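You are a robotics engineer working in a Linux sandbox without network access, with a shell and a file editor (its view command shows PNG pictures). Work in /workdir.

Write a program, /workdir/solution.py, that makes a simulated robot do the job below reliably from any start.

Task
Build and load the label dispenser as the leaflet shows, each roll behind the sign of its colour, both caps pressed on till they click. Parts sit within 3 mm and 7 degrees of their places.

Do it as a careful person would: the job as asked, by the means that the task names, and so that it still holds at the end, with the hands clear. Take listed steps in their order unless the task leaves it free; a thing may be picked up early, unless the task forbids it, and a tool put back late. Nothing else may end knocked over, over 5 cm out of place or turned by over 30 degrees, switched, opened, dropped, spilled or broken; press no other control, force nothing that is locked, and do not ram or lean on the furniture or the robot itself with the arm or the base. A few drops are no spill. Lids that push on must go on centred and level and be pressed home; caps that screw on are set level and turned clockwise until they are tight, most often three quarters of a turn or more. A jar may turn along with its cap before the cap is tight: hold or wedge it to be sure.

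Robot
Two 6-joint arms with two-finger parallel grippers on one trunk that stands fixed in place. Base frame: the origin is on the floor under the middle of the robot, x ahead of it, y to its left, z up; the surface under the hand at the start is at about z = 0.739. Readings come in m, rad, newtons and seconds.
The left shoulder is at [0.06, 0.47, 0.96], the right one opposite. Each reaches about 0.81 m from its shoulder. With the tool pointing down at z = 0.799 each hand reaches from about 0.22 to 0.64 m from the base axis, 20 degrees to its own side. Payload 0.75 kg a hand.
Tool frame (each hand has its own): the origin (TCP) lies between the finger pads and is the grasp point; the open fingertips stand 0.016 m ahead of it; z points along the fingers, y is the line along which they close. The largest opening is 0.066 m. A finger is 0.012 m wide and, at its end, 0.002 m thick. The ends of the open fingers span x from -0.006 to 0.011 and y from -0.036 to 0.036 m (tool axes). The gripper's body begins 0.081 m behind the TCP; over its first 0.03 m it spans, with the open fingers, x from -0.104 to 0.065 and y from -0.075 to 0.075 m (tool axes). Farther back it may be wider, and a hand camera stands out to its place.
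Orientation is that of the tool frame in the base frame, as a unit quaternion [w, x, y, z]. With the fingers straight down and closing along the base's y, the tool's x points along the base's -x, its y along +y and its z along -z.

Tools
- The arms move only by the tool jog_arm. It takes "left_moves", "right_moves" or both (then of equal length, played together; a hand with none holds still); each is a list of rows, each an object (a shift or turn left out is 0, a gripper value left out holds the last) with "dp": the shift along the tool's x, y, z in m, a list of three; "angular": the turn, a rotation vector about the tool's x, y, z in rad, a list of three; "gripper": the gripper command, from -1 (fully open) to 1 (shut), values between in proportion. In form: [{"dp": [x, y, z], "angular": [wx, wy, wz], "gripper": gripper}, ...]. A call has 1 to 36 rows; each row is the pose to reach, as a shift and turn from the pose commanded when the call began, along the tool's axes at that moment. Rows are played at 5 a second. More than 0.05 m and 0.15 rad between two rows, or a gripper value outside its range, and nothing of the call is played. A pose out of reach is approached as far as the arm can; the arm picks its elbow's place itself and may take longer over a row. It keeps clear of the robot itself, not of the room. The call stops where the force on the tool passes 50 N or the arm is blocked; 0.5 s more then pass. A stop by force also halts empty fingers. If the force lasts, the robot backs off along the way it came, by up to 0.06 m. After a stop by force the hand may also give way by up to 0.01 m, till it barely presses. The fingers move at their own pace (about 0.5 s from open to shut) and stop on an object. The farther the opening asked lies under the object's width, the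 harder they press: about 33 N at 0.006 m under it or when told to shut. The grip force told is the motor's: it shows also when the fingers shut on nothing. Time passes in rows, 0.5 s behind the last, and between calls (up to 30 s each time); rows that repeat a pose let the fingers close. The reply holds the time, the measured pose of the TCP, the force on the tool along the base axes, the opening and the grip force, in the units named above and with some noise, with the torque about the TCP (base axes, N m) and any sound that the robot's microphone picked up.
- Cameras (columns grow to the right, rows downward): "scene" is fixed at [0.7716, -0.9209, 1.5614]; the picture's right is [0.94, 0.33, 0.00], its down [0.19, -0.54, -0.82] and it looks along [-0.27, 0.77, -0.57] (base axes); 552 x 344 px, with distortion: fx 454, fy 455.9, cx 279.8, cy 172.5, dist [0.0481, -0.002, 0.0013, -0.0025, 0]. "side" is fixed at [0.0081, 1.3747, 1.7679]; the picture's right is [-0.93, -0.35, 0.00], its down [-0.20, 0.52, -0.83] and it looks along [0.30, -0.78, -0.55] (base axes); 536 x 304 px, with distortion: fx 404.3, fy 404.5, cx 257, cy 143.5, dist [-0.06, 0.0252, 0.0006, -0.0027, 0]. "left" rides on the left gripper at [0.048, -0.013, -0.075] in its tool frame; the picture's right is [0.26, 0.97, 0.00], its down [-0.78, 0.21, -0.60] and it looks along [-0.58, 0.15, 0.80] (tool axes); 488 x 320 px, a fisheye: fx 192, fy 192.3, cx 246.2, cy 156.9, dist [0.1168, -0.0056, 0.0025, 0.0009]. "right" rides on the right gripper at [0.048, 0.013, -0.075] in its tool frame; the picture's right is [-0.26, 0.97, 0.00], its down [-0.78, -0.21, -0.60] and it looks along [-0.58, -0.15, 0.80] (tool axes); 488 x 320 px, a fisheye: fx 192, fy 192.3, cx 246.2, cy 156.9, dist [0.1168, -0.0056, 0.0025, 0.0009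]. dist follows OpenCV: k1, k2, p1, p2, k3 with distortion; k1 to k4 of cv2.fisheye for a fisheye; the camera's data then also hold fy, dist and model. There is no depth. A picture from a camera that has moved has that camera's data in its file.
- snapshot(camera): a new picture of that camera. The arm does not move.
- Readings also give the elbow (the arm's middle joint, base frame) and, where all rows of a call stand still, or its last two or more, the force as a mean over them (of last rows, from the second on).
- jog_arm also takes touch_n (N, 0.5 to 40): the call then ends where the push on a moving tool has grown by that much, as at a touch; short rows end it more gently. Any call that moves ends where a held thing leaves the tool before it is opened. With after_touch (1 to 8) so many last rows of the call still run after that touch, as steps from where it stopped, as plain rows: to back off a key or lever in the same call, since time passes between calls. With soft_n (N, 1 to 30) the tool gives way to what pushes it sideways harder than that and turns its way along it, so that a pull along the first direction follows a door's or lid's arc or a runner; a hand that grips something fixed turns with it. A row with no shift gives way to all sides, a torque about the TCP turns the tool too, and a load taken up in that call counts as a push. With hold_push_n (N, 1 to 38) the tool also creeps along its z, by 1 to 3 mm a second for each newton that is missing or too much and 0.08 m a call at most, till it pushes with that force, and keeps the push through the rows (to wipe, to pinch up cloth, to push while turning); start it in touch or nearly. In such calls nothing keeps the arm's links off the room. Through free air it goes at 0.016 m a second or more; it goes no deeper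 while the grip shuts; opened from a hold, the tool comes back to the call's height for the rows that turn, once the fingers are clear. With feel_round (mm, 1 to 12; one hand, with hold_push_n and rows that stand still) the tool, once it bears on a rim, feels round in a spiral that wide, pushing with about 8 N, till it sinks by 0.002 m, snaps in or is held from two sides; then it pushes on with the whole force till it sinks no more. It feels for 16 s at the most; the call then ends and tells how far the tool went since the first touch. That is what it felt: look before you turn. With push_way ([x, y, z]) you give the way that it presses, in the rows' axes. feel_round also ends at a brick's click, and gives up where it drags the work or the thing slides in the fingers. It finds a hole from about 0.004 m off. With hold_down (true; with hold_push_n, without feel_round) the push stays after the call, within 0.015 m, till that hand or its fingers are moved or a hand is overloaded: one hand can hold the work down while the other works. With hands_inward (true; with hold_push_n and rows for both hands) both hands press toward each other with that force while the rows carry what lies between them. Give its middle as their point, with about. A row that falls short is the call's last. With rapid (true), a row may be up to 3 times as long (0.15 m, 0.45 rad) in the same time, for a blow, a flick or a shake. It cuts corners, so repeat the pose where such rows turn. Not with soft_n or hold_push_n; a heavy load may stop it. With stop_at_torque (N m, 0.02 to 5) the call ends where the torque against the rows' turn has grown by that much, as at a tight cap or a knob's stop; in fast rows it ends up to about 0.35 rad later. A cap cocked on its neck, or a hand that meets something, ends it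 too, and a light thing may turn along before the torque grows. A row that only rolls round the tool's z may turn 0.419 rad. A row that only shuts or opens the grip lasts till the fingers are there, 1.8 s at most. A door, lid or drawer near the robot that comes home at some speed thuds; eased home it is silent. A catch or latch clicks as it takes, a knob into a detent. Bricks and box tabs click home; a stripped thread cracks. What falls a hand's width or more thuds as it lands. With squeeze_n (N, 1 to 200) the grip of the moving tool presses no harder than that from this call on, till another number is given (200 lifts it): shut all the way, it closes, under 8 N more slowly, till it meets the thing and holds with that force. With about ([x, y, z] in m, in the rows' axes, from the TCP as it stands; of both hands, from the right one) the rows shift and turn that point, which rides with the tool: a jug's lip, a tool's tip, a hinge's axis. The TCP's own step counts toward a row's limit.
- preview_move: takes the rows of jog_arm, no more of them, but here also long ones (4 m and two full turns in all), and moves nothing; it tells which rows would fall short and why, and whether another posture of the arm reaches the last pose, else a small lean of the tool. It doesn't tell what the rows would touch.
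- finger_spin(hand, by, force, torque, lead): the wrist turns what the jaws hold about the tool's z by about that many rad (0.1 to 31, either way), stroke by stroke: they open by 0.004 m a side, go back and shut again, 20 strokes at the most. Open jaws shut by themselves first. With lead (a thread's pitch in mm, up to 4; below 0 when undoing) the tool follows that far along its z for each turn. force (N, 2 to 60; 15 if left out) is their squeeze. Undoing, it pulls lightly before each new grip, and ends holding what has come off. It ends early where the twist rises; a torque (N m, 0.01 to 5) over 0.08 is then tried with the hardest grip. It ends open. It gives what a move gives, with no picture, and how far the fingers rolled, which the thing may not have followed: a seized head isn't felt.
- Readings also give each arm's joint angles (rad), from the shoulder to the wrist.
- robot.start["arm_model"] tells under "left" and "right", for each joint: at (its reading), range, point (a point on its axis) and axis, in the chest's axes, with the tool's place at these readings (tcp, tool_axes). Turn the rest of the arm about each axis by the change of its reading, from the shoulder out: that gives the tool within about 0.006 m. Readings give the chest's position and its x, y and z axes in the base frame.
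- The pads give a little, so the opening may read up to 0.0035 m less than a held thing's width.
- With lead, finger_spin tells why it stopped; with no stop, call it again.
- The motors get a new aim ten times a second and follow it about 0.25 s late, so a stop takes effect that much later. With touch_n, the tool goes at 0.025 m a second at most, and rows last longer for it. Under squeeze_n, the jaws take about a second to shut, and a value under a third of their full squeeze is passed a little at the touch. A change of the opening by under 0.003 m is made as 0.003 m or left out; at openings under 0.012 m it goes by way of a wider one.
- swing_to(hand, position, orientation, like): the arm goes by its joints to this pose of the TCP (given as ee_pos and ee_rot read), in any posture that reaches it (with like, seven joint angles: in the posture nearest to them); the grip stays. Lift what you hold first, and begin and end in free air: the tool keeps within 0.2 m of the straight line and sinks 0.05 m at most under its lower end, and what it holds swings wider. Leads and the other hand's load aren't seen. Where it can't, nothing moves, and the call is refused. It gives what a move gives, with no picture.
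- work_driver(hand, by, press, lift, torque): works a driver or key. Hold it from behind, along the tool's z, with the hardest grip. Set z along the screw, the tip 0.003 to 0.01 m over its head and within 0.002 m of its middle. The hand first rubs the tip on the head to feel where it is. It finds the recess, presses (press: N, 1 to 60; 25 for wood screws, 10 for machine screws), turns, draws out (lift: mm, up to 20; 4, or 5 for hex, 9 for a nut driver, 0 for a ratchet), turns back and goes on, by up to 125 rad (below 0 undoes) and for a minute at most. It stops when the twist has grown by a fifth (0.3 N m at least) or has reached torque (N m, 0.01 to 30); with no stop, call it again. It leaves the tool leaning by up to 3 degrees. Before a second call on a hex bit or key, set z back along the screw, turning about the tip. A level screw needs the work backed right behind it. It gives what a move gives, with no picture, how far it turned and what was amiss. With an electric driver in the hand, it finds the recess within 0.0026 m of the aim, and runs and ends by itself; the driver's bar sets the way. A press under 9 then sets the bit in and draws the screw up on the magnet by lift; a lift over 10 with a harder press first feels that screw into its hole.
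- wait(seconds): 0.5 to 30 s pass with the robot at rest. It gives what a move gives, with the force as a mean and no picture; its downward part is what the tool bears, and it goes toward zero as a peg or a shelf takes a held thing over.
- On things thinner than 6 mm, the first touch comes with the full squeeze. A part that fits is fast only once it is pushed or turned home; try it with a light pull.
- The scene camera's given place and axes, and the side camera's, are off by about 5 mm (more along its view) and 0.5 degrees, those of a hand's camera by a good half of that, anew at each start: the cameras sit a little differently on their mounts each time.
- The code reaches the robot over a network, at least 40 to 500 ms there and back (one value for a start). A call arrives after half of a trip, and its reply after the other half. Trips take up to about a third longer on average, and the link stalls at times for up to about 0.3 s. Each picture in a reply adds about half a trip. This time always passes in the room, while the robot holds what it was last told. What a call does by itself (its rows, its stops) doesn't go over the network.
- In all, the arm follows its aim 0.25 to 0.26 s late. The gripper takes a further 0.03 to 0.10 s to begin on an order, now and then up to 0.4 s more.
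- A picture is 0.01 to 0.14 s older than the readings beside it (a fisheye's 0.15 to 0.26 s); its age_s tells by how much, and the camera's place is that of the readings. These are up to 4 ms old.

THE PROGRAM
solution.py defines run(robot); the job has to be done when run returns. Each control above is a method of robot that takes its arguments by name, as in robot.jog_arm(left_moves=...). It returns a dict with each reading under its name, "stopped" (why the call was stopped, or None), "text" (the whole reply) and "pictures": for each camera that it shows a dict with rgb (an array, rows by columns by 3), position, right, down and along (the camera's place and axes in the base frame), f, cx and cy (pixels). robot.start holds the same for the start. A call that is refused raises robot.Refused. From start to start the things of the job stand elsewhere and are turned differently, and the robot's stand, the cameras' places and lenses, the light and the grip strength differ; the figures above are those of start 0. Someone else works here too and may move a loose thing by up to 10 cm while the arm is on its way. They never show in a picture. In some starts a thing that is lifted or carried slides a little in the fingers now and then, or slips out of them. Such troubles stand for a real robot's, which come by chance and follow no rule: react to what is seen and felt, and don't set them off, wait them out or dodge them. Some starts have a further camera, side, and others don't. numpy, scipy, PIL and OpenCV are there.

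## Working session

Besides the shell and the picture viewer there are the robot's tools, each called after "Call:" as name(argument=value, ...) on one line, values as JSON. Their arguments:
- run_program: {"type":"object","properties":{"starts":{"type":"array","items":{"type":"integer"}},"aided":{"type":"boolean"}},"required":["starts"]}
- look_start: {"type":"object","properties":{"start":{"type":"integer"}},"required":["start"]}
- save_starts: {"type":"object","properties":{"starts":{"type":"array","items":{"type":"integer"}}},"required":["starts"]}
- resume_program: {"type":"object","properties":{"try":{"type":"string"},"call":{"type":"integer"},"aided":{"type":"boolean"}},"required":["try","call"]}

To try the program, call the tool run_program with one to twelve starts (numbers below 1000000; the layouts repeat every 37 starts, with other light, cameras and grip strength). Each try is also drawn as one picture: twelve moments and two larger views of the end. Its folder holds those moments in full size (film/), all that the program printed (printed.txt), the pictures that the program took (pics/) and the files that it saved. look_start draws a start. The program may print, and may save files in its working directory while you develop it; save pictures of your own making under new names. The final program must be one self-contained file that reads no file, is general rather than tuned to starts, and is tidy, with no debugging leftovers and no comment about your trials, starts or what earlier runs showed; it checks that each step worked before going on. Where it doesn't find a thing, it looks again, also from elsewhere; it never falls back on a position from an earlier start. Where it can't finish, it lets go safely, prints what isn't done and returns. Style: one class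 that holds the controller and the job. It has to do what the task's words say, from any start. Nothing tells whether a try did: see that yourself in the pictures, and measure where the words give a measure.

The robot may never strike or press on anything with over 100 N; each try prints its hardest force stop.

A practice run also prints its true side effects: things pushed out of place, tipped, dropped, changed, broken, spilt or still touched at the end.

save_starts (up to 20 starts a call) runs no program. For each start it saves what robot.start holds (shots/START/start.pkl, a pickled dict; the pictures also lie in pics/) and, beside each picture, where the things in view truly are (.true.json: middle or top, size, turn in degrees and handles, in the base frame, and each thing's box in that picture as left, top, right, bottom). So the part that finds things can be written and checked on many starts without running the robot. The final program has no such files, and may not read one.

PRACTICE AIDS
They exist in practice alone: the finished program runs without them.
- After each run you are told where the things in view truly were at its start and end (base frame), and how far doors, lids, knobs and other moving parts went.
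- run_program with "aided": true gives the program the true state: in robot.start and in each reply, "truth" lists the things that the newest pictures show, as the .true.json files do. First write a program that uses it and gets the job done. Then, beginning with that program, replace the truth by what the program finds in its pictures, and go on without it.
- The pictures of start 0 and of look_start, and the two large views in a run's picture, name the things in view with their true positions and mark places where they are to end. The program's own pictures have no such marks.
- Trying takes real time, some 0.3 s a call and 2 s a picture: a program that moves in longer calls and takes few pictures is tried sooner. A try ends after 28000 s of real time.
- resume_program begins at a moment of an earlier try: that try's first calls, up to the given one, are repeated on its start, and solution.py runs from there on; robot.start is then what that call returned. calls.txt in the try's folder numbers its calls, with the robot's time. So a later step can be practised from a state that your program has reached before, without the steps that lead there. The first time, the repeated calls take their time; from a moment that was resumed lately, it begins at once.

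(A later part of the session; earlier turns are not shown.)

```bash
cd /workdir && sed -n 232,345p job.py
```

```text
    def watch(self, arm, part, goal):
        """Brings an idle hand to where its camera sees from the side how the other one sets a part down at goal."""
        worker = self.other(arm)
        poses = [goal, pose((0, 0, part.kind.depth + 12)) @ goal]
        P = np.concatenate([apply(T, surface(part.solids, 25)) for T in poses])
        P = P[::len(P) // 60 + 1]
        cameras = pose(P.mean(0)) @ viewpoints(arm.side)
        tools = cameras @ pose(-arm.mount[:3, 3])
        sights = P.mean(0) - cameras[:, :3, 3]
        solids, held = self.hand(worker)
        hands = [(solids, T @ inv(part.pose) @ held) for T in poses] if part.holder else [(solids, held)]
        costs = (awkwardness(self.solve(arm, tools, np.inf)) + np.linalg.norm(sights, axis=1) / 50
                 + 3 * (1 - np.abs(unit(sights) @ held[:3, 1])))
        around, best = self.bodies(part) + hands, (np.inf, None)
        for k in np.argsort(costs):
            if costs[k] >= best[0] - 0.5:
                break
            room = clearance(apply(tools[k], gripper(66).points), around + [(solids, held), (part.solids, part.pose)], 45.0)
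            if room > 22:
                eye = cameras[k, :3, 3]
                shown = cast(around, eye, unit(P - eye))[0] > np.linalg.norm(P - eye, axis=1) - 15
                shown = shown * sample(arm.window.free, project(arm.window.pic, apply(inv(tools[k] @ arm.mount), P)))
                best = min(best, (costs[k] + 8 * (1 - shown.mean()) + 6 * shortfall(room, 45), k))
        if best[1] is not None:
            self.travel(arm, tools[best[1]], 66)

    def fit(self, views, part, start, frame, spread, reach):
        """Fits a part's pose to the edges in views, beginning at start, which may be off by spread about frame."""
        bodies = [(part.solids, start)] + self.bodies(part)
        fit = track(views, bodies, [0], [([0], frame, np.diag(spread))], (reach, 3, 2, 2), 0.8)
        fit.pose = nudge(frame, fit.twists[0]) @ inv(frame) @ start
        fit.match *= min(fit.seen / 16, 1)
        return fit

    def sight(self, views, part, frame, spread):
        """Corrects a part's pose from views, by much only where they clearly ask for it; tells whether it was seen."""
        near, wide = (self.fit(views, part, part.pose, frame, np.multiply(spread, scale), reach) for scale, reach in ((1, 3), (4, 14)))
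        fit = wide if wide.match > near.match + 0.05 + 0.7 / np.sqrt(wide.seen + 1) else near
        if fit.match > 0.5:
            self.shift(part, fit.pose)
        return fit.match > 0.5

    def sight_held(self, views, arm):
        """Looks where the part lies between an arm's fingers."""
        swing = 0.001 if arm.part.name.endswith(('roll', 'cap')) else 0.02
        return self.sight(views, arm.part, self.tool(arm) @ pose(PINCH), [0.8, 0.15, 0.8, 0.003, swing, 0.003])

    def survey(self):
        """Finds the board, the cameras' places on the hands and the errors of the arms."""
        self.find_board()
        for arm in self.arms:
            arm.mount = fit_mount(self.now['pictures'][arm.name], arm.mount, self.width(arm))
            arm.window = make_view(self.now['pictures'][arm.name], arm.mount)
        for arm in self.arms:
            self.sync(arm)
        for arm in self.arms:
            self.park(arm)
        for arm in self.arms:
            for x, y, roll, pitch, yaw in ((-40, 170, 0.2, 0.2, 0), (-30, 70, 0.5, 0.45, -0.6), (-30, 260, -0.1, 0.3, 0.7)):
                place = pose((x, y * arm.side, 150), (-roll * arm.side, -pitch, 0))
                self.travel(arm, place @ pose(w=(0, 0, yaw * arm.side)) @ DOWN)
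                self.look(arm)
            self.park(arm)

    # ------------------------------------------------------------ choosing grasps
    def target(self, part):
        return self.things[part.anchor].pose @ part.place

    def strain(self, arm, part, where, grasps):
        """How awkward it is for an arm to hold a part at the poses where by grasps."""
        lever = (inv(grasps) @ np.r_[part.kind.middle, 1])[..., :3] - PINCH
        torque = np.cross(lever, (where @ grasps)[..., 2, :3])[..., 1] * part.kind.weight
        return awkwardness(self.solve(arm, where @ grasps, np.inf)) + (torque / 10) ** 2

    def choices(self, arm, part, where, grasps, widths, gap):
        """For each grasp, a floor to its cost at a resting pose, and a function that gives its cost and best turn."""
        rests = where @ part.kind.turns[:, None]
        T = rests @ grasps
        lean = np.arccos(np.clip(-T[..., 2, 2], -1, 1))
        camera = T[..., 2, :3] @ (48, 0, -75)
        cost = self.strain(arm, part, rests, grasps) + (lean / 0.6) ** 2 + 3 * shortfall(camera, 50)
        cost[lean > 1.35] = np.inf
        around = self.bodies(part) + [(LEAFLET, pose())]

        @lru_cache(None)
        def exact(n):
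            best, slack = (np.inf, 0), 0.0
            for k in np.argsort(cost[:, n]):
                if cost[k, n] >= best[0] - slack:
                    break
                slack += 0.25
                points = apply(T[k, n], gripper(int(min(widths[n] + gap, 66))).points)
                room = clearance(points, around, 8.0)
                if room > -1 and clearance(points, [(part.solids, where)], 2.0) > 0.5:
                    best = min(best, (cost[k, n] + 5 * shortfall(room, 8) + 6 * shortfall(room, 1.5), k))
            return best
        return NS(floor=cost.min(0), exact=exact)

    def plan(self, part, goal):
        """The best way to bring a part to goal: by one hand, or by two that hand it over."""
        kind, goal = part.kind, pose((0, 0, part.kind.drop)) @ goal
        ends = {arm.name: self.choices(arm, part, goal, kind.grasps, kind.widths, 6) for arm in self.arms}
        if part.holder:
            arm, grasps, widths = part.holder, inv(part.hold)[None], np.array([part.width])
            starts = [(arm, NS(floor=np.zeros(1), exact=lambda n: (0, 0)), self.choices(arm, part, goal, grasps, widths, 6))]
        else:
            grasps, widths = kind.grasps, kind.widths
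            starts = [(arm, self.choices(arm, part, part.pose, grasps, widths, 12), ends[arm.name]) for arm in self.arms]
        best = NS(cost=np.inf)
        for arm, start, end in starts:
            for n in np.argsort(start.floor + end.floor):
                if start.floor[n] + end.floor[n] >= best.cost:
                    break
                if end.exact(n)[0] + start.floor[n] < best.cost and start.exact(n)[0] + end.exact(n)[0] < best.cost:
```

```bash
cd /workdir && cat vis.py kin.py
```

```text
from functools import lru_cache
from itertools import product
from types import SimpleNamespace as NS

import cv2
import numpy as np
from scipy.linalg import block_diag
from scipy.spatial.transform import Rotation

# ---------------------------------------------------------------- geometry (mm, rad)
def pose(p=(0, 0, 0), w=(0, 0, 0)):
    """A 4x4 transform from a shift and a rotation vector."""
    T = np.eye(4)
    T[:3, :3] = cv2.Rodrigues(np.asarray(w, float))[0]
    T[:3, 3] = p
    return T

inv = np.linalg.inv

def twist(T):
    """The shift and the rotation vector of a transform, as one vector."""
    return np.r_[T[:3, 3], Rotation.from_matrix(T[:3, :3]).as_rotvec()]

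def nudge(T, d):
    return T @ pose(d[:3], d[3:])

def apply(T, P):
    return np.asarray(P) @ T[:3, :3].T + T[:3, 3]

def unit(v):
    return v / np.maximum(np.linalg.norm(v, axis=-1, keepdims=True), 1e-12)

def shortfall(value, wanted):
    """A cost that rises from 0 to 1 as value falls from wanted to 0."""
    return np.maximum(1 - value / np.asarray(wanted), 0) ** 2

def camera_pose(pic):
    T = np.eye(4)
    T[:3, :3] = Rotation.from_matrix(np.c_[pic['right'], pic['down'], pic['along']]).as_matrix()
    T[:3, 3] = np.asarray(pic['position']) * 1000
    return T

def distort(pic, x, y):
    k1, k2, p1, p2, k3 = pic['dist']
    r2 = x * x + y * y
    g = 1 + r2 * (k1 + r2 * (k2 + r2 * k3))
    return (x * g + 2 * p1 * x * y + p2 * (r2 + 2 * x * x),
            y * g + p1 * (r2 + 2 * y * y) + 2 * p2 * x * y)

def fisheye_radius(pic, th):
    k, t2 = pic['dist'], th * th
    return th * (1 + t2 * (k[0] + t2 * (k[1] + t2 * (k[2] + t2 * k[3]))))

def project(pic, P):
    """Pixels of points given in the camera's frame."""
    x, y, z = P[..., 0], P[..., 1], P[..., 2]
    if pic['model'] == 'fisheye':
        r = np.maximum(np.hypot(x, y), 1e-9)
        g = fisheye_radius(pic, np.arctan2(r, z)) / r
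        x, y = x * g, y * g
    else:
        z = np.maximum(z, 0.6 * np.hypot(x, y) + 1e-6)
        x, y = distort(pic, x / z, y / z)
    return np.stack([pic['f'] * x + pic['cx'], pic['fy'] * y + pic['cy']], -1)

def rays(pic, uv):
    """Unit directions, in the camera's frame, of pixels."""
    x, y = (uv[..., 0] - pic['cx']) / pic['f'], (uv[..., 1] - pic['cy']) / pic['fy']
    if pic['model'] == 'fisheye':
        r = np.maximum(np.hypot(x, y), 1e-9)
        table = np.linspace(0, 1.6, 800)
        th = np.interp(r, fisheye_radius(pic, table), table)
        return np.stack([np.sin(th) * x / r, np.sin(th) * y / r, np.cos(th)], -1)
    a, b = x, y
    for _ in range(6):
        da, db = distort(pic, a, b)
        a, b = a + x - da, b + y - db
    return unit(np.stack([a, b, np.ones_like(a)], -1))

# ---------------------------------------------------------------- shapes
def box(x, y, z, colour, side=None, edges='xyz'):
    """A block between the given limits; side is the colour of its upright faces, edges names those that are true."""
    lo, hi = np.sort(np.array([x, y, z], float), 1).T
    colour = np.array(colour, float)
    return NS(lo=lo, hi=hi, axis=None, colour=colour, side=colour if side is None else np.array(side, float), edges=edges)

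def cylinder(axis, centre, radius, span, colour, side=None, edges='xyz'):
    """A cylinder along an axis; centre gives its two other coordinates, side the colour of its mantle."""
    limits = [(c - radius, c + radius) for c in centre]
    limits.insert(axis, span)
    solid = box(*limits, colour, side, edges)
    solid.axis, solid.radius = axis, radius
    return solid

def cast_solid(s, o, d):
    """Distance along rays from o to a solid, and the normal where they meet it."""
    safe = np.where(np.abs(d) < 1e-9, 1e-9, d)
    a, b = (s.lo - o) / safe, (s.hi - o) / safe
    near, far = np.minimum(a, b), np.maximum(a, b)
    if s.axis is None:
        k = near.argmax(1)
        t0, t1 = near.max(1), far.min(1)
        return np.where((t0 < t1) & (t0 > 0), t0, np.inf), -np.eye(3)[k] * np.sign(safe)
    across = np.arange(3) != s.axis
    q, e = (o - (s.lo + s.hi) / 2) * across, d * across
    A, B = np.maximum((e * e).sum(1), 1e-12), e @ q
    disc = B * B - A * (q @ q - s.radius ** 2)
    root = np.sqrt(np.maximum(disc, 0))
    m0, m1 = (-B - root) / A, (-B + root) / A
    t0, t1 = np.maximum(m0, near[:, s.axis]), np.minimum(m1, far[:, s.axis])
    normal = np.where((m0 > near[:, s.axis])[:, None], (q + e * m0[:, None]) / s.radius, -np.sign(safe) * ~across)
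    return np.where((disc > 0) & (t0 < t1) & (t0 > 0), t0, np.inf), normal

def cast(bodies, eye, d):
    """Depth, colour and body index that rays from eye meet among (solids, pose) pairs."""
    depth = np.full(len(d), np.inf)
    colour = np.full((len(d), 3), 90.0)
    index = np.full(len(d), -1)
    for k, (solids, T) in enumerate(bodies):
        o, local = apply(inv(T), eye), d @ T[:3, :3]
        for s in solids:
            mid, reach = (s.lo + s.hi) / 2 - o, np.linalg.norm(s.hi - s.lo) / 2
            gap = mid @ mid - reach ** 2
            i = np.flatnonzero(local @ mid > np.sqrt(gap)) if gap > 0 else np.arange(len(d))
            if not len(i):
                continue
            t, n = cast_solid(s, o, local[i])
            hit = t < depth[i] - 1e-4
            i, n = i[hit], n[hit]
            flat = np.abs(n[:, 2 if s.axis is None else s.axis]) > 0.9
            light = 0.62 + 0.38 * (n @ T[2, :3])
            depth[i], index[i] = t[hit], k
            colour[i] = np.where(flat[:, None], s.colour, s.side) * light[:, None]
    return depth, colour, index

def edge_points(solids, eye, step=2.0):
    """Points along the edges and outlines of solids seen from eye, their tangents, and whether their edge is short."""
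    found = []

    def line(a, axis, s):
        length = s.hi[axis] - s.lo[axis]
        if length < 4 or 'xyz'[axis] not in s.edges:
            return
        n = max(int((length - 3) / step), 2)
        P = np.tile(a, (n, 1))
        P[:, axis] = s.lo[axis] + 1.5 + (np.arange(n) + 0.5) / n * (length - 3)
        found.append((P, np.tile(np.eye(3)[axis], (n, 1)), np.full(n, n == 2)))
    for s in solids:
        if not s.edges:
            continue
        thin = s.hi - s.lo < 0.5
        ends = [(s.hi[k],) if thin[k] else (s.lo[k], s.hi[k]) for k in range(3)]
        if s.axis is None:
            for axis in range(3):
                for u in ends[(axis + 1) % 3]:
                    for v in ends[(axis + 2) % 3]:
                        line(np.roll([0.0, u, v], axis), axis, s)
            continue
        mid = (s.lo + s.hi) / 2
        u, v = np.eye(3)[(s.axis + 1) % 3], np.eye(3)[(s.axis + 2) % 3]
        a = np.linspace(0, 2 * np.pi, max(int(2 * np.pi * s.radius / step), 16), endpoint=False)[:, None]
        for end in ends[s.axis]:
            P = mid + s.radius * (np.cos(a) * u + np.sin(a) * v)
            P[:, s.axis] = end
            found.append((P, np.cos(a) * v - np.sin(a) * u, np.full(len(P), s.radius < 10)))
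        x, y = (eye - mid) @ u, (eye - mid) @ v
        half = np.arccos(min(s.radius / max(np.hypot(x, y), 1e-6), 1))
        for b in np.arctan2(y, x) + np.array([half, -half]):
            line(mid + s.radius * (np.cos(b) * u + np.sin(b) * v), s.axis, s)
    return [np.concatenate(column) for column in zip(*found)]

# ---------------------------------------------------------------- the gripper
# The finger on the +y side as (z, x from, x to, y from, y to) sections; y counts from the pad.
FINGER = np.array([(-82, -25, 19, 7, 30), (-60, -27, 20, 7, 28), (-54, -27, 25, 7, 28), (-45, -24, 25, 6, 26),
                   (-38, -21, 20, 5, 24), (-25, -17, 17, 4, 19), (18, -2, 8.5, 0, 1)], float)
# The corners of that finger's outline as its own camera sees it.
OUTLINE = [(8.3, 0.6, 17.9), (-1.6, 0.1, 17.9), (-23.5, 6.0, -45), (16.9, 19.1, -25)]
SLICES = (18, 14, 10, 5, 0, -6, -13, -25, -38, -45, -54, -60, -82)

def finger(z):
    return [np.interp(z, FINGER[:, 0], column) for column in FINGER[:, 1:].T]

def free_view(pic, mount, opening):
    """The pixels that show the room, not the rim of the lens or the hand's own fingers."""
    h, w = pic['rgb'].shape[:2]
    mask = np.zeros((h, w), np.uint8)
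    if mount is not None:
        share = np.linspace(0, 1, 5)[:, None, None]
        a, b = np.triu_indices(8, 1)
        for ends, side in product(zip(SLICES, SLICES[1:]), (-1, 1)):
            P = np.array([(x, side * (opening / 2 + y), z) for z in ends for x in finger(z)[:2] for y in finger(z)[2:]])
            uv = project(pic, apply(inv(mount), (P[a] * share + P[b] * (1 - share)).reshape(-1, 3)))
            cv2.fillConvexPoly(mask, cv2.convexHull(np.round(uv).astype(np.int32)), 1)
        x, y = np.meshgrid(np.arange(w) - w / 2, np.arange(h) - h / 2)
        mask[np.hypot(x, y) > w / 2 - 2] = 1
    mask[[0, -1]] = mask[:, [0, -1]] = 1
    return cv2.dilate(mask, cv2.getStructuringElement(cv2.MORPH_ELLIPSE, (5, 5))) == 0

# ---------------------------------------------------------------- fitting shapes to a picture
def sample(image, uv):
    shape = uv.shape[:-1] + image.shape[2:]
    if not uv.size:
        return np.zeros(shape, np.float32)
    flat = uv.reshape(-1, uv.shape[-2], 2).astype(np.float32)
    return cv2.remap(image, flat, None, cv2.INTER_LINEAR, borderMode=cv2.BORDER_CONSTANT).reshape(shape)

def features(rgb):
    """Brightness and two hues, on a logarithmic scale."""
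    r, g, b = np.moveaxis(np.log(rgb + 15), -1, 0)
    return np.stack([(r + g + b) / 3, 2 * (r - g), r + g - 2 * b], -1).astype(np.float32)

def visible_edges(view, bodies, k, spacing=3.0):
    """The edge points of body k that stand out in a view.

    Their contrast is the step in features across them, and how much shadows may add to that in brightness."""
    (solids, T), C = bodies[k], view.camera
    P, along, short = edge_points(solids, apply(inv(T), C[:3, 3]))
    M = inv(C) @ T
    Q = apply(M, P)
    uv = project(view.pic, Q)
    step = project(view.pic, Q + 0.2 * along @ M[:3, :3].T) - uv
    pace = np.linalg.norm(step, axis=1) * np.where(short, 20, 10)
    i = np.flatnonzero((np.diff(np.floor(np.cumsum(np.minimum(pace / spacing, 1))), prepend=0) > 0)
                       & (sample(view.free, uv) > 0.99))
    normal = unit(step[i])[:, ::-1] * (1, -1)
    d = rays(view.pic, np.concatenate([uv[i], uv[i] + 1.2 * normal, uv[i] - 1.2 * normal])) @ C[:3, :3].T
    depth, colour, _ = cast(bodies + view.others, C[:3, 3], d)
    (depth, ahead, behind), look = depth.reshape(3, len(i)), features(colour).reshape(3, len(i), 3)
    gap = np.abs(np.minimum(ahead, 1e4) - np.minimum(behind, 1e4))
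    contrast = np.c_[look[1] - look[2], np.select([gap < 6, gap < 5e3], [0.2, 0.5], 1.5)]
    ok = (depth > np.linalg.norm(Q[i], axis=1) - 1.0) & ((np.linalg.norm(contrast[:, :3], axis=1) > 0.25) | (gap > 5e3))
    return NS(P=P[i][ok], normal=normal[ok], contrast=contrast[ok], owner=np.full(ok.sum(), k))

def edge_profiles(view, uv, normal, contrast, reach):
    """How steeply the picture steps at half-pixel offsets along each normal, and how strongly in the expected way."""
    line = uv[:, None] + np.arange(-2 * reach - 2, 2 * reach + 3)[:, None] / 2 * normal[:, None]
    side = (normal[:, ::-1] * (1, -1))[:, None]
    rgb = sum(sample(view.rgb, line + s * side) for s in (-1, 0, 1)) / 3
    slope = np.linalg.norm(rgb[:, 4:] - rgb[:, :-4], axis=2) * (sample(view.free, line)[:, 2:-2] > 0.5)
    level = np.linalg.norm(rgb[:, 4:] + rgb[:, :-4], axis=2) / 2
    step = (features(rgb[:, 4:]) - features(rgb[:, :-4])) / 0.6
    wanted, leeway = contrast[:, None, :3], contrast[:, None, 3:]
    wanted = wanted + np.clip(step - wanted, -leeway, leeway) * (1, 0, 0)
    size = np.hypot(np.linalg.norm(wanted, axis=2), 0.15)
    likeness = np.maximum((step * wanted).sum(2), 0) / np.maximum(np.linalg.norm(step, axis=2) * size, (step ** 2).sum(2) + 1e-6)
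    return np.stack([slope, np.minimum(slope / (level + 40), 0.25) * likeness ** 2])

def find_edges(slope, strength, reach):
    """The offset of the likeliest edge in each profile, and its strength from 0 to 1."""
    offsets = np.arange(-2 * reach, 2 * reach + 1) / 2
    peak = (slope[:, 1:-1] >= slope[:, :-2]) & (slope[:, 1:-1] > slope[:, 2:])
    merit = np.sqrt(strength[:, 1:-1]) * peak * np.exp(-0.7 * (offsets[1:-1] / reach) ** 2)
    j, n = merit.argmax(1) + 1, np.arange(len(slope))
    a, b, c = slope[n, j - 1], slope[n, j], slope[n, j + 1]
    offset = offsets[j] + 0.25 * np.clip((a - c) / np.minimum(a - 2 * b + c, -1e-6), -1, 1)
    return offset, np.clip((strength[n, j] - 0.02) / 0.06, 0, 1) * (merit.max(1) > 0)

def pixel_slopes(pic, Q, normal):
    """Pixels along each normal per mm that a point moves in the camera's frame."""
    uv = project(pic, Q)
    return np.stack([((project(pic, Q + 0.1 * e) - uv) * normal).sum(1) * 10 for e in np.eye(3)], 1)

def make_view(pic, mount=None, opening=66.0):
    return NS(pic=pic, others=[], rgb=cv2.GaussianBlur(pic['rgb'].astype(np.float32), (0, 0), 0.6),
              free=free_view(pic, mount, opening).astype(np.float32))

def match_colours(view, C, bodies, spread, rounds=7, count=1500, seed=0):
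    """Coarse search for the camera's pose by the pattern of colours.

    spread(z) turns standard normal numbers into a camera pose; gives the best pose and its correlation."""
    rng = np.random.default_rng(seed)
    h, w = view.free.shape
    uv = np.stack(np.meshgrid(np.arange(-60, w + 60, 3.0), np.arange(-60, h + 60, 3.0)), -1).reshape(-1, 2)
    d = rays(view.pic, uv) @ C[:3, :3].T
    depth, colour, _ = cast(bodies, C[:3, 3], d)
    P = C[:3, 3] + d * np.minimum(depth, 1e4)[:, None]
    keep = rng.permutation(np.flatnonzero((np.abs(P[:, 0]) < 180) & (np.abs(P[:, 1]) < 420)))[:900]
    if len(keep) < 100:
        return C, 0.0
    P, colour = P[keep].astype(np.float32), colour[keep]
    want, seen = features(colour), features(view.rgb)
    mean, cov = np.zeros(6), np.eye(6)
    for k in range(rounds):
        blur = max(5 * 0.7 ** k, 1.0)
        image = cv2.GaussianBlur(seen * view.free[..., None], (0, 0), blur)
        image /= cv2.GaussianBlur(view.free, (0, 0), blur)[..., None] + 1e-3
        Z = rng.multivariate_normal(mean, cov, count if k < 2 else count // 3)
        poses = np.array([spread(z) for z in Z], np.float32)
        uv = project(view.pic, (P - poses[:, None, :3, 3]) @ poses[:, :3, :3])
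        weight = sample(view.free, uv)[..., None]
        total = weight.sum(1, keepdims=True) + 1e-3
        a, b = sample(image, uv), want[None]
        a, b = ((v - (v * weight).sum(1, keepdims=True) / total) * weight for v in (a, b))
        score = (a * b).sum((1, 2)) / np.sqrt((a * a).sum((1, 2)) * (b * b).sum((1, 2)) + 1e-6)
        score *= np.minimum(total[:, 0, 0] / 150, 1)
        order = np.argsort(-score)[:25]
        share = np.linspace(1, 0.1, len(order)) ** 2
        mean = np.average(Z[order], 0, share)
        cov = np.cov(Z[order].T, aweights=share) * 1.2 + 0.15 * cov * (k > 0) + 1e-4 * np.eye(6)
    return spread(Z[order[0]]), float(score[order[0]])

def motion_slopes(pic, Q, normal, frame):
    """Pixels along each normal per unit of the six motions of the points Q about a frame."""
    G = pixel_slopes(pic, Q, normal)
    return np.c_[G @ frame[:3, :3], np.cross(Q - frame[:3, 3], G) @ frame[:3, :3]]

def search_edges(strength, J, x, reach):
    """The step from x, sought far and wide, that brings the most edge points onto edges."""
    rng = np.random.default_rng(0)
    strength = np.clip((strength - 0.02) / 0.1, 0, 1).astype(np.float32)
    strength = np.sqrt(strength) - 0.5 * np.sqrt(strength).mean(1, keepdims=True)
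    mean, cov = -x, np.eye(len(x)) * 1.3
    rows = np.arange(len(J))[:, None]
    for blur in np.geomspace(reach / 3, 1.5, 6):
        image = cv2.GaussianBlur(strength, (2 * int(2.5 * blur) + 1, 1), blur) * (blur / 3 + 0.5)
        Z = np.r_[[mean, 0 * mean], rng.multivariate_normal(mean, cov, 700)]
        at = np.round(2 * (J @ Z.T + reach)).astype(int)
        gain = np.where((at >= 0) & (at < image.shape[1]), image[rows, np.clip(at, 0, image.shape[1] - 1)], 0)
        score = gain.sum(0) / np.sqrt(len(J)) - 0.08 * ((Z + x) ** 2).sum(1)
        best = Z[np.argsort(-score)[:16]]
        share = np.linspace(1, 0.1, len(best)) ** 2
        mean, cov = np.average(best, 0, share), 1.3 * np.cov(best.T, aweights=share) + 0.15 * cov
    return mean

def align(edges, spread, reaches, noise=1.0):
    """Fits the motions spread @ x, x being standard normal, for which a model's edges lie on those of pictures.

    edges(motions, reach) gives the edge points' profiles, how they move and how plainly they should show.
    Gives the motions, their covariance, the number of edge points and the share of them that were found."""
    eye = np.eye(len(spread))
    x, cov = np.zeros(len(spread)), eye
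    for reach in reaches:
        (slope, strength), J, plain = edges(spread @ x, reach)
        J = J @ spread
        if len(J) < 4:
            match = 0.0
            break
        if reach > 5:
            x = x + search_edges(strength, J, x, reach)
            continue
        offset, weight = find_edges(slope, strength, reach)
        step = np.zeros(len(x))
        for scale in (reach / 2, reach / 3, reach / 4, reach / 4):
            w = weight * np.sqrt(plain) / (1 + ((offset - J @ step) / scale) ** 2) / noise ** 2
            cov = inv(J.T @ (J * w[:, None]) + eye)
            step = cov @ (J.T @ (w * offset) - x)
        x = x + step
        match = np.average(weight * (np.abs(offset - J @ step) < 1.0), weights=plain)
    return NS(twists=(spread @ x).reshape(-1, 6), cov=spread @ cov @ spread.T, seen=len(J), match=match)

def fit_mount(pic, mount, opening):
    """Where the camera truly sits on the tool, from the outlines of the open fingers."""
    view = make_view(pic)
    front, back, heel, flank = np.array(OUTLINE, float)
    P, along, inside = [], [], []
    for side in (-1, 1):
        for a, b, share in ((front, back, np.linspace(0.3, 0.7, 4)), (back, heel, np.linspace(0.06, 0.9, 30)),
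                            (front, flank, np.linspace(0.1, 0.85, 24))):
            for out, value in ((P, a + (b - a) * share[:, None]), (along, a + (b - a) * (share[:, None] + 0.01)),
                               (inside, np.tile((front + back + heel + flank) / 4, (len(share), 1)))):
                out.append((value + (0, opening / 2, 0)) * (1, side, 1))
    P, along, inside = (np.concatenate(v) for v in (P, along, inside))
    def edges(x, reach):
        M = inv(nudge(mount, x))
        Q = apply(M, P)
        uv = project(pic, Q)
        normal = unit(project(pic, apply(M, along)) - uv)[:, ::-1] * (1, -1)
        normal *= np.sign(((uv - project(pic, apply(M, inside))) * normal).sum(1))[:, None]
        return edge_profiles(view, uv, normal, np.eye(4)[:1], reach), -motion_slopes(pic, Q, normal, np.eye(4)), np.ones(len(P))
    fit = align(edges, np.diag([1.8, 1.8, 3.5, 0.005, 0.005, 0.005]), (24, 8, 3, 2, 2))
    return nudge(mount, fit.twists[0])

def track(views, bodies, used, motions, reaches, noise=1.0):
    """Fits motions of (solids, pose) bodies to the edges that those numbered in used show in views.

    A motion is (numbers of the bodies that it moves, its frame, its 6x6 spread in that frame)."""
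    memory = [NS(x=None) for _ in views]

    def edges(x, reach):
        poses, frames, profiles = np.array([T for _, T in bodies]), [], []
        for (members, F, _), d in reversed(list(zip(motions, x.reshape(-1, 6)))):
            poses[members] = nudge(F, d) @ inv(F) @ poses[members]
            frames.insert(0, nudge(F, d))
        for view, last in zip(views, memory):
            if last.x is None or (np.abs(last.J) @ np.abs(x - last.x)).max(initial=0) > 4:
                moved = [(solids, T) for (solids, _), T in zip(bodies, poses)]
                sets = [vars(visible_edges(view, moved, k)) for k in used]
                vars(last).update({key: np.concatenate([s[key] for s in sets]) for key in sets[0]}, x=x)
            M = (inv(view.camera) @ poses)[last.owner]
            Q = np.einsum('nij,nj->ni', M[:, :3, :3], last.P) + M[:, :3, 3]
            last.J = np.hstack([motion_slopes(view.pic, Q, last.normal, inv(view.camera) @ F) * np.isin(last.owner, members)[:, None]
                                for (members, _, _), F in zip(motions, frames)])
            profiles.append(edge_profiles(view, project(view.pic, Q), last.normal, last.contrast, reach))
        contrast = np.concatenate([last.contrast for last in memory])
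        plain = np.clip(1.25 * np.linalg.norm(contrast[:, :3], axis=1) - 0.6 * contrast[:, 3], 0.12, 1)
        return np.concatenate(profiles, 1), np.concatenate([last.J for last in memory]), plain
    return align(edges, block_diag(*(spread for _, _, spread in motions)), reaches, noise)
from vis import *
# ---------------------------------------------------------------- the arms
SHOULDER = np.array([60.0, -470.0, 960.0])
MIRROR = np.diag([1.0, -1.0, 1.0, 1.0])
LIMITS = np.array([(-1.2, 2.0), (-1.2, 1.21), (0.42, 2.95), (-2.7, 2.7), (0.18, 2.17), (-3.02, 3.02)])
LINKS = [((0, 0, 0), 2), ((0, 0, 0), 1), ((60, 0, 300), 1), ((0, 0, 0), 2), ((0, 0, 300), 1), ((0, 0, 0), 2)]
STIFFNESS = np.array([200, 265, 227, 130, 130, 130]) * 1000.0
UPPER, FORE, HAND = np.hypot(60, 300), 300.0, 199.7

def chain(hand, q):
    """The tool's pose at joint angles q, and its six motions (base axes, about the TCP) per joint."""
    T, axes, points = pose(SHOULDER), [], []
    for (shift, axis), angle in zip(LINKS, q):
        T = T @ pose(shift, angle * np.eye(3)[axis])
        axes.append(T[:3, axis])
        points.append(T[:3, 3])
    T = T @ pose((0, 0, HAND))
    J = np.c_[np.cross(axes, T[:3, 3] - points), axes].T
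    if hand == 'left':
        return MIRROR @ T @ MIRROR, J * np.array([1, -1, 1, -1, 1, -1])[:, None]
    return T, J

def joints(hand, T, reach=np.inf):
    """The elbow-up joint angles for poses of the tool; where the wrist lies beyond reach, the arm points toward it."""
    if hand == 'left':
        T = MIRROR @ T @ MIRROR
    x, y, z = np.moveaxis(T[..., :3, 3] - HAND * T[..., :3, 2] - SHOULDER, -1, 0)
    span = np.sqrt(x * x + y * y + z * z)
    lean, waist = np.arccos(z / span), np.arctan2(y, x)
    span = np.minimum(span, reach)
    a = lean - np.arccos(np.clip((UPPER ** 2 + span ** 2 - FORE ** 2) / (2 * UPPER * span), -1, 1))
    b = lean + np.arccos(np.clip((FORE ** 2 + span ** 2 - UPPER ** 2) / (2 * FORE * span), -1, 1))
    shoulder = a - np.arctan2(60, 300)
    forearm = Rotation.from_euler('yz', np.stack([b, waist], -1).reshape(-1, 2))
    R = forearm.inv().as_matrix().reshape(T[..., :3, :3].shape) @ T[..., :3, :3]
    return np.stack([waist, shoulder, b - shoulder, np.arctan2(R[..., 1, 2], R[..., 0, 2]),
                     np.arccos(np.clip(R[..., 2, 2], -1, 1)), np.arctan2(R[..., 2, 1], -R[..., 2, 0])], -1)

def awkwardness(q):
    """A cost for joint angles near their limits."""
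    margin = np.minimum(q - LIMITS[:, 0], LIMITS[:, 1] - q)
    cost = 2.5 * shortfall(margin, (0.2, 0.12, 0.6, 0.4, 0.4, 0.25)) + 12 * shortfall(margin, (0.05, 0.03, 0.35, 0.1, 0.1, 0.08))
    return np.where(margin.min(-1) > 0, cost.sum(-1), np.inf)

def lag(q):
    """How far the joints stay behind their command: the sag's share, and the friction's to either side."""
    reach = UPPER * np.sin(q[1] + 0.2) + FORE * np.sin(q[1] + q[2])
    return np.array([0, -0.039 * reach, -7.5, 0, -1, 0]) / 1000, np.array([1.8, 0.028 * reach, 3.3, 0.8, 1, 0.8]) / 1000

def read_pose(reply, hand):
    w, x, y, z = reply[hand + '_ee_rot']
    return pose(np.array(reply[hand + '_ee_pos']) * 1000, Rotation.from_quat([x, y, z, w]).as_rotvec())
```

```bash
cd /workdir && for d in runs/017*; do echo "== $d"; grep -h -A6 TROUBLE $d/log.txt | grep -v -e '^[0-9]*   *look' -e settle -e sight -e 'plan ' -e TOOK | cut -c1-220; done; cat err.py
```

```text
== runs/017_start10
257 TROUBLE RuntimeError('the left cap is not where it was') 
== runs/017_start11
216 TROUBLE RuntimeError('stopped in row 6 (left hand): the held thing left the tool; the commanded pose is now the measured one') 
== runs/017_start12
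372 TROUBLE RuntimeError('the left cap does not go in') 
== runs/017_start15
289 TROUBLE RuntimeError('the left cap is not where it was') 
--
388 TROUBLE RuntimeError('the fingers missed the red roll') 
== runs/017_start18
== runs/017_start20
451 TROUBLE RuntimeError('stopped in row 3 (left hand): the force on the tool passed its limit at 50 N (the readings are from after the stop); the commanded pose is now the measured one') 
453 TEXT stops so far: 1, the hardest at 50 N
454 TEXT stops so far: 1, the hardest at 50 N
456 TEXT stops so far: 1, the hardest at 50 N
--
469 TROUBLE RuntimeError('stopped in row 19 (left hand): the force on the tool passed its limit at 50 N (the readings are from after the stop) (hand on the other arm); the commanded pose is now the measured one') 
== runs/017_start29
== runs/017_start3
286 TROUBLE RuntimeError('the left cap is not where it was') 
--
414 TROUBLE RuntimeError('the right cap does not go in') 
== runs/017_start32
154 TROUBLE RuntimeError('the divider 1 does not go in') 
== runs/017_start4
367 TROUBLE RuntimeError('the right cap is not where it was') 
== runs/017_start7
550 TROUBLE RuntimeError('the right cap does not go in') 
== runs/017_start9
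269 TROUBLE RuntimeError('the fingers missed the left cap') 
--
284 TROUBLE RuntimeError('the fingers missed the right cap') 
288 TROUBLE RuntimeError('the yellow roll is not where it was') 
--
482 TROUBLE RuntimeError('the green roll does not go in') 
# err.py RUN : true end poses relative to the places (gauge: the true base), beside what the program believed
import sys,pickle,glob
from job import *
np.set_printoptions(suppress=True,precision=1,linewidth=200)
def records(run):
    f=open(run+'/truth.pkl','rb'); out=[]
    while True:
        try: out.append(pickle.load(f))
        except EOFError: return out
NAME={'divider':'divider plate','roller':'roller','bar':'guide bar','cap':'push cap','roll':'sticker roll','sign':'lane sign'}
MID={'divider':27.5,'roller':0,'bar':6,'cap':9,'roll':0,'sign':17.5}
key=lambda n: 'divider' if 'div' in n else n.split()[-1]
def gauge(R):
    """true board frame from the parts at rest in the first records"""
    pts={}
    for _,_,_,truth,O,_ in R[:14]:
        for t in truth or []:
            p=np.array(t['centre'])*1000
            for n,k,s,*_ in parts_list():
                if key(n) in('divider','sign','bar') and NAME[key(n)]==t['name'] and np.linalg.norm(apply(R[13][4],np.add(s,(0,0,MID[key(n)])))-p)<20: pts[n]=(np.add(s,(0,0,MID[key(n)])),p)
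    A,B=(np.array([v[i] for v in pts.values()]) for i in (0,1)); a,b=A-A.mean(0),B-B.mean(0)
    yaw=np.arctan2((a[:,0]*b[:,1]-a[:,1]*b[:,0]).sum(),(a[:,:2]*b[:,:2]).sum())
    return pose(B.mean(0),(0,0,yaw))@pose(-A.mean(0))
if __name__=='__main__':
  for run in sorted(glob.glob(f'runs/{sys.argv[1]}*')):
    R=records(run); G=gauge(R); last={}
    for c,_,_,truth,O,state in R:
        for n,T in state.items():
            if n=='board': continue
            m=apply(T,(0,0,MID[key(n)] if n!='base' else 24.5))
            c_=[apply(inv(G),np.array(t['centre'])*1000) for t in truth or [] if t['name']==(NAME[key(n)] if n!='base' else 'dispenser base')]
            if c_:
                p=min(c_,key=lambda p:np.linalg.norm(p-m))
                if np.linalg.norm(p-m)<20:
                    last[n]=(p,m)
                    if len(sys.argv)>2 and sys.argv[2]==n and int(sys.argv[3])<=c<=int(sys.argv[4]): print(c,p,m-p)
    if len(sys.argv)>2: continue
    b=last['base'][0]-(0,0,24.5); o=f'{run[5:]} base {b-(40,0,0)} believed-true {last["base"][1]-last["base"][0]}\n'
    for n,k,s,anchor,place in parts_list():
        if n in last:
            want=b+place+(0,0,MID[key(n)])+(np.array((-64,0,28)) if anchor!='base' else 0)
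            e=last[n][0]-want
            if np.linalg.norm(e)>float(__import__('os').environ.get('E',1.8)): o+=f'  {n} {e}{last[n][1]-last[n][0]}'
    print(o)
```

```bash
cd /workdir && show(){ awk -v a=$2 -v b=$3 '$1>=a && $1<=b' runs/017_start$1/log.txt | grep -v -e 'look ' -e settle | cut -c1-230; }; echo "== 12"; show 12 225 290; echo; python3 err.py 017_start12 "left cap" 225 300
```

```text
== 12
227   LOWER 20:(-0.7 0.5 19.0 F2) 16:(-0.7 0.2 14.8 F0) 13:(-0.3 0.1 11.2 F2) 9:(-0.8 0.4 8.2 F2) 6:(-0.1 -0.3 4.7 F2) 2:(-0.2 -0.3 1.9 F2) 0:(-0.5 0.1 -0.3 F4)  -1 -1 -2]
229     sight guide bar True 457 0.90 [-0.1 -0.1 0.1 | -1 -0 0] 457 0.94 [-0.1 -0.0 0.2 | -16 -0 1] at [-24.4 0.2 27.8 | -1 3 1]
229   SUNK True [0.0 0.4 -0.2 | -0 3 -1]
234   SEAT guide bar True 539 0.97 [-0.0 0.2 0.0 | -0 0 -1] 539 0.97 [-0.1 0.2 0.0 | -0 10 -1]
234 plan left cap 2.6s cost 6.1 left at [ 0.  0. 13.] dir [  6.2 -23.3] cam 88
238     sight left cap True 37 1.00 [-0.1 -0.1 0.0 | 0 0 0] 37 1.00 [-0.1 -0.1 0.1 | -0 2 0] at [-100.1 -200.1 0.0 | 0 0 0]
241     sight left cap True 39 1.00 [-0.1 -0.1 0.0 | -0 0 0] 39 1.00 [-0.1 -0.1 0.1 | -0 2 0] at [-100.2 -200.2 0.0 | -0 0 0]
245     sight left cap True 22 1.00 [0.6 -0.0 0.1 | -0 -0 -0] 22 1.00 [0.8 -0.1 -0.1 | -2 -0 -1] at [-99.7 -200.2 24.7 | 5 1 -1]
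245   TOOK left cap w 17.9 slip [-0.2 0.5 -0.4 | -3 -1 -0]
245 plan left cap 0.1s cost 3.1 left at [-0.2  0.6 12.6] dir [  6.2 -23.2] cam 88
252     sight left cap True 24 1.00 [0.1 -0.0 -0.2 | -0 0 -0] 24 1.00 [0.3 -0.1 -0.4 | -1 0 -1] at [-23.5 95.9 78.9 | -1 13 2879]
255     sight left cap True 24 1.00 [0.1 -0.0 -0.1 | -0 0 -0] 24 1.00 [0.1 -0.1 -0.3 | -1 0 -1] at [-23.5 95.9 79.0 | -1 13 2879]
261   LOWER 8:(-1.1 2.9 38.3 F3) P2_38:(0.4 0.2 71.8 F-2)  7 11 10]
263     sight left cap True 30 0.98 [0.2 -0.0 -0.3 | -0 -0 -0] 30 0.98 [0.3 -0.1 -0.6 | -2 -0 -1] at [-23.5 97.9 112.2 | 18 -7 2889]
263   SUNK False [0.7 -0.4 72.2 | 7 11 0]
267     sight left cap True 26 0.96 [0.0 -0.0 -0.2 | -0 -0 -0] 26 0.96 [0.1 -0.0 -0.3 | -2 -0 -1] at [-24.7 102.7 85.6 | 20 -35 2902]
273   LOWER 8:(-2.9 3.8 43.0 F3) P2_43:(0.4 1.5 79.7 F-3)  28 12 11]
275     sight left cap True 30 0.97 [0.1 -0.0 -0.2 | -0 -0 -0] 30 0.97 [0.2 -0.0 -0.3 | -2 -0 -1] at [-23.4 99.8 120.0 | 26 -39 2894]
275   SUNK False [0.8 1.1 80.0 | 29 14 0]
279     sight left cap True 25 0.98 [-0.0 -0.0 0.1 | -0 -0 -0] 25 0.99 [-0.1 0.0 0.2 | -2 -0 -1] at [-28.1 103.7 85.8 | 45 -58 2903]
285   LOWER 7:(-2.5 4.1 41.9 F3) P2_41:(-2.0 2.0 74.6 F-5)  34 17 14]
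287     sight left cap True 29 0.97 [0.0 0.0 -0.0 | -0 -0 -0] 29 0.97 [0.0 0.0 -0.1 | -2 -0 -1] at [-26.1 100.2 114.4 | 30 -44 2896]
287   SUNK False [-1.9 1.5 74.4 | 33 17 0]

228 [ -99.9 -200.3    8.6] [-0.1  0.3  0.4]
229 [ -99.9 -200.3    8.6] [-0.1  0.3  0.4]
233 [ -99.9 -200.3    8.6] [-0.1  0.3  0.4]
234 [ -99.9 -200.3    8.6] [-0.1  0.3  0.4]
238 [ -99.9 -200.3    8.6] [-0.1  0.3  0.4]
241 [ -99.9 -200.3    8.6] [-0.2  0.2  0.4]
245 [ -98.9 -200.4   33.6] [-1.2  0.8 -0.1]
251 [-23.3  95.7  87.6] [-0.5  0.3  0.2]
252 [-23.3  95.7  87.6] [-0.5  0.3  0.2]
254 [-23.3  95.7  87.6] [-0.1  0.3  0.3]
255 [-23.3  95.7  87.6] [-0.1  0.3  0.3]
262 [-24.   98.8 120.6] [ 0.3 -0.6  0.2]
263 [-24.   98.8 120.6] [ 0.3 -0.6  0.2]
266 [-24.5 102.9  93.6] [ 0.2 -0.4  1. ]
267 [-24.5 102.9  93.6] [ 0.2 -0.4  1. ]
274 [-23.9  99.8 127.6] [ 0.2 -0.2  1.1]
275 [-23.9  99.8 127.6] [ 0.2 -0.2  1.1]
278 [-27.5 103.3  93.6] [ 0.  -0.3  1.4]
279 [-27.5 103.3  93.6] [ 0.  -0.3  1.4]
286 [-25.8 100.  122.6] [-0.2  0.1  1. ]
287 [-25.8 100.  122.6] [-0.2  0.1  1. ]
290 [-28.5 103.4  93.6] [ 0.2 -0.4  1.4]
291 [-28.5 103.4  93.6] [ 0.2 -0.4  1.4]
298 [-25.7 101.  121.6] [-0.1 -0.8  1.1]
299 [-25.7 101.  121.6] [-0.1 -0.8  1.1]
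```

```bash
cd /workdir && E=2 python3 err.py 017; cat show.py multi.py
```

```text
017_start10 base [ 0.2 -0.   0.1] believed-true [-0.7 -0.3 -0.1]
  far roller [ 1.1  1.9 -0.6][-1.8 -0.4  0.5]  left cap [ -75.9 -298.4  -40.5][-0.3  0.5  0.4]
017_start11 base [-0.4 -0.   0.1] believed-true [ 0.5 -0.2 -0.1]
  far roller [ 1.   1.7 -0.6][-0.4 -0.3  0.5]  near roller [-79.8 259.8 -35.6][0.3 0.2 0.4]  guide bar [-81.   -0.1 -20.5][0.4 0.2 0.4]  left cap [ -75.1 -298.1  -40.5][-0.5  0.1  0.4]  right cap [ -75.1 -172.1  -40.5][-0.5  0.1  0.4]  yellow roll [  21.1 -350.4  -47.1][ 0.3  0.4 -0.1]  red roll [  21.9 -325.4  -47.1][-0.5  0.4 -0.1]  green roll [  21.6 -120.4  -47.1][-0.2  0.4 -0.1]  red sign [   4.  -399.9  -31. ][ 0.5 -0.  -0.1]  yellow sign [   4.8 -189.9  -31. ][-0.3 -0.1 -0.1]  green sign [   4.9 -204.9  -31. ][-0.4 -0.1 -0.1]
017_start12 base [-0.3 -0.4  0.1] believed-true [ 0.   0.6 -0.1]
  left cap [-4.3  4.8 68.5][ 0.5 -0.2  0.4]  right cap [ -94.7 -169.1  -40.5][19.  -2.5  0.4]  yellow roll [  21.9 -349.9  -47.1][-0.7  0.3 -0.1]  red roll [  22.1 -324.3  -47.1][-0.8 -0.3 -0.1]  green roll [  21.1 -119.6  -47.1][ 0.2  0.  -0.1]  red sign [   4.4 -399.3  -31. ][-0.2 -0.2 -0.1]  yellow sign [   4.2 -189.3  -31. ][ 0.1 -0.3 -0.1]  green sign [   4.3 -204.8  -31. ][ 0.   0.2 -0.1]
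017_start15 base [ 0.3 -0.3 -0.1] believed-true [0.1 0.5 0.1]
  near roller [-0.9  2.1 -0.6][0.6 0.  0.7]  left cap [ -75.8 -297.5  -39.5][-0.4 -0.3 -0.4]  red roll [-209.8  -31.    99.9][ 1.3 -0.3  0.7]  green roll [  20.4 -119.4  -47.1][ 0.4 -0.3  0.1]  red sign [   3.5 -399.5  -31. ][ 0.3 -0.2  0.1]  yellow sign [   3.7 -189.3  -31. ][-0.  -0.4  0.1]  green sign [   4.1 -204.4  -31. ][-0.4 -0.3  0.1]
017_start18 base [0.3 0.3 0.1] believed-true [-0.7 -0.4 -0.1]

017_start20 base [-0.5  0.5 -0.1] believed-true [-0.1 -0.5  0.1]
  right cap [  3.8 -26.6   5.5][-0.1 -0.3  0.4]  yellow roll [  21.  -350.7  -47.1][0.5 0.3 0.1]  red roll [  20.8 -325.5  -46.1][ 0.7 -0.  -0.9]  green roll [  21.7 -120.3  -46.1][-0.2 -0.2 -0.9]  red sign [   4.5 -400.3  -31. ][ 0.  -0.1  0.1]  yellow sign [   4.5 -190.8  -31. ][-0.   0.4  0.1]  green sign [   4.5 -205.1  -31. ][-0.  -0.4  0.1]
017_start29 base [ 0.  -0.  -0.1] believed-true [-0.5  0.3  0.1]

017_start3 base [-0.5  0.7 -0.1] believed-true [-0.8 -1.7  0.1]
  left cap [ -76.  -298.5  -39.5][ 0.5 -0.1 -0.4]  right cap [ -0.9 -17.9   3.5][-0.6 -0.6 -1.4]  yellow roll [  21.2 -350.7  -46.1][ 0.3 -0.  -0.9]  red roll [  21.1 -325.5  -46.1][ 0.4 -0.2 -0.9]  green roll [  21.  -120.2  -46.1][ 0.5 -0.4 -0.9]  red sign [   4.2 -400.2  -31. ][ 0.3 -0.5  0.1]  yellow sign [   4.4 -189.8  -31. ][ 0.1 -0.9  0.1]  green sign [   4.8 -204.9  -31. ][-0.3 -0.7  0.1]
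017_start32 base [0.6 0.2 0.1] believed-true [-0.4 -0.1  0. ]
  divider 1 [-318.9  118.6  138. ][ 7.1 -9.9 14.7]  divider 2 [ 10.3 267.1  -6. ][ 0.1  0.3 -0.1]  divider 3 [ 10.  252.1  -6. ][ 0.4  0.3 -0.1]  divider 4 [ 10.7 237.1  -6. ][-0.3  0.2 -0.1]  far roller [-188.4  260.2  -35.6][-0.2 -0.3  0.4]  near roller [-80.4 259.8 -35.6][-0.2  0.1  0.4]  guide bar [-81.1  -0.1 -20.5][-0.6 -0.   0.4]  left cap [ -76.4 -298.1  -40.5][-0.3 -0.1  0.4]  right cap [ -76.4 -172.1  -40.5][-0.2 -0.1  0.4]  yellow roll [  21.  -349.9  -47.1][-0.6 -0.3 -0.1]  red roll [  20.5 -324.8  -47.1][-0.2 -0.3 -0.1]  green roll [  20.1 -119.8  -47.1][ 0.2 -0.3 -0.1]  red sign [   3.6 -399.9  -31. ][-0.3 -0.3 -0.1]  yellow sign [   3.4 -189.8  -31. ][ 0.  -0.4 -0.1]  green sign [   3.5 -204.8  -31. ][-0.1 -0.3 -0.1]
017_start4 base [ 0.5 -0.  -0.1] believed-true [-1.7  0.3  0.1]
  right cap [ -84.7 -161.4  -39.5][  8.2 -10.6  -0.4]
017_start7 base [ 0.2 -0.3  0.1] believed-true [-0.2  0.5 -0.1]
  right cap [-8.1 -3.5 21.5][-0.2  0.  -0.1]  yellow roll [  20.7 -349.7  -47.1][ 0.1 -0.  -0.1]  red roll [  20.9 -324.6  -47.1][-0.1 -0.1 -0.1]  green roll [  21.1 -119.5  -47.1][-0.4 -0.2 -0.1]  red sign [   4.  -399.4  -31. ][-0.3 -0.2 -0.1]  yellow sign [   3.5 -189.2  -31. ][ 0.3 -0.5 -0.1]  green sign [   3.8 -204.3  -31. ][-0.  -0.3 -0.1]
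017_start9 base [-0.1 -0.  -0.1] believed-true [0.1 0.  0.1]
  far roller [1.  1.7 0.4][-1.  -0.1 -0.3]  left cap [ -76.2 -298.   -39.5][-0.  -0.3 -0.4]  right cap [ -76.2 -172.   -39.5][ 0.1  0.  -0.4]  yellow roll [  22.3 -369.4  -46.1][-1.2 19.4 -0.9]  green roll [-1.2  1.3 52.9][-0.  -0.4  1.3]  red sign [   3.9 -399.9  -31. ][ 0.2 -0.1  0.1]  yellow sign [   4.7 -189.9  -31. ][-0.7 -0.1  0.1]  green sign [   3.8 -204.9  -31. ][ 0.3 -0.1  0.1]
# show.py run n1 n2 ... : overlays of kept views -> v/a.png   (env S scale, C cols, R=1 raw, CROP=x0,y0,x1,y1 in flipped picture)
import sys,os,pickle,glob
from job import *
def load(run,n):
    d=pickle.load(open(glob.glob(f'runs/{run}*/view{n:03d}.pkl')[0],'rb')); d['pic']['rgb']=cv2.imdecode(d['png'],1); return NS(**d)
SOL={'board':BOARD,'base':BASE,**{n:k.solids for n,k,*_ in parts_list()}}
def scene(d):
    view=make_view(d.pic,d.mount,d.width); view.camera=d.camera
    T,w=d.tools[d.hand=='left']
    view.others=[(gripper(round(w)).solids,T)]
    return view,[(SOL[n],T_) for n,T_ in d.state.items()]
def overlay(d,s,raw=False):
    view,bodies=scene(d)
    im=(255*(d.pic['rgb'][:,:,::-1]/255.)**.7).astype(np.uint8); im=cv2.resize(im,None,fx=s,fy=s,interpolation=cv2.INTER_CUBIC)
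    for k,n in enumerate(d.state):
        if raw: break
        e=visible_edges(view,bodies,k)
        if not len(e.P): continue
        uv=project(d.pic,apply(inv(d.camera)@bodies[k][1],e.P)); off,w=find_edges(*edge_profiles(view,uv,e.normal,e.contrast,2),2)
        for p,ok in zip(uv,(abs(off)<1)&(w>.3)):
            x,y=np.round((p+.5)*s-.5).astype(int); im[max(y,0):y+2,max(x,0):x+2]=((255,255,0) if n==d.held else (0,255,0)) if ok else (0,0,255)
    im=im[::-1,::-1].copy()
    if 'CROP' in os.environ:
        x0,y0,x1,y1=(int(int(v)*s) for v in os.environ['CROP'].split(',')); im=im[y0:y1,x0:x1].copy()
    return im
if __name__=='__main__':
    s=float(os.environ.get('S',1.5)); c=int(os.environ.get('C',2)); ims=[]
    for n in sys.argv[2:]:
        im=overlay(load(sys.argv[1],int(n)),s,'R' in os.environ); cv2.putText(im,n,(4,16),0,.6,(255,255,255),2); ims.append(im)
    while len(ims)%c: ims.append(ims[0]*0)
    cv2.imwrite('v/a.png',np.vstack([np.hstack(ims[i:i+c]) for i in range(0,len(ims),c)]))
# multi.py run:n:name ... : crops round a thing, raw beside overlay
import sys
from show import *
s=float(os.environ.get('S',2)); R=int(os.environ.get('H',70)); ims=[]
for a in sys.argv[1:]:
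    run,n,name=a.split(':'); d=load(run,int(n)); kind={n:k for n,k,*_ in parts_list()}[name]
    u,v=project(d.pic,apply(inv(d.camera)@d.state[name],kind.middle)); x,y=int((487-u)*s),int((319-v)*s); r=int(R*s)
    pair=[np.pad(overlay(d,s,raw),((4*r,4*r),(4*r,4*r),(0,0)))[y+3*r:y+5*r,x+4*r-int(r*.6):x+4*r+int(r*.6)] for raw in (True,False)]
    im=np.hstack(pair).copy(); cv2.putText(im,a[-18:],(2,12),0,.4,(255,255,255)); ims.append(im)
c=int(os.environ.get('C',3))
while len(ims)%c: ims.append(ims[0]*0)
cv2.imwrite('v/a.png',np.vstack([np.hstack(ims[i:i+c]) for i in range(0,len(ims),c)]))
```

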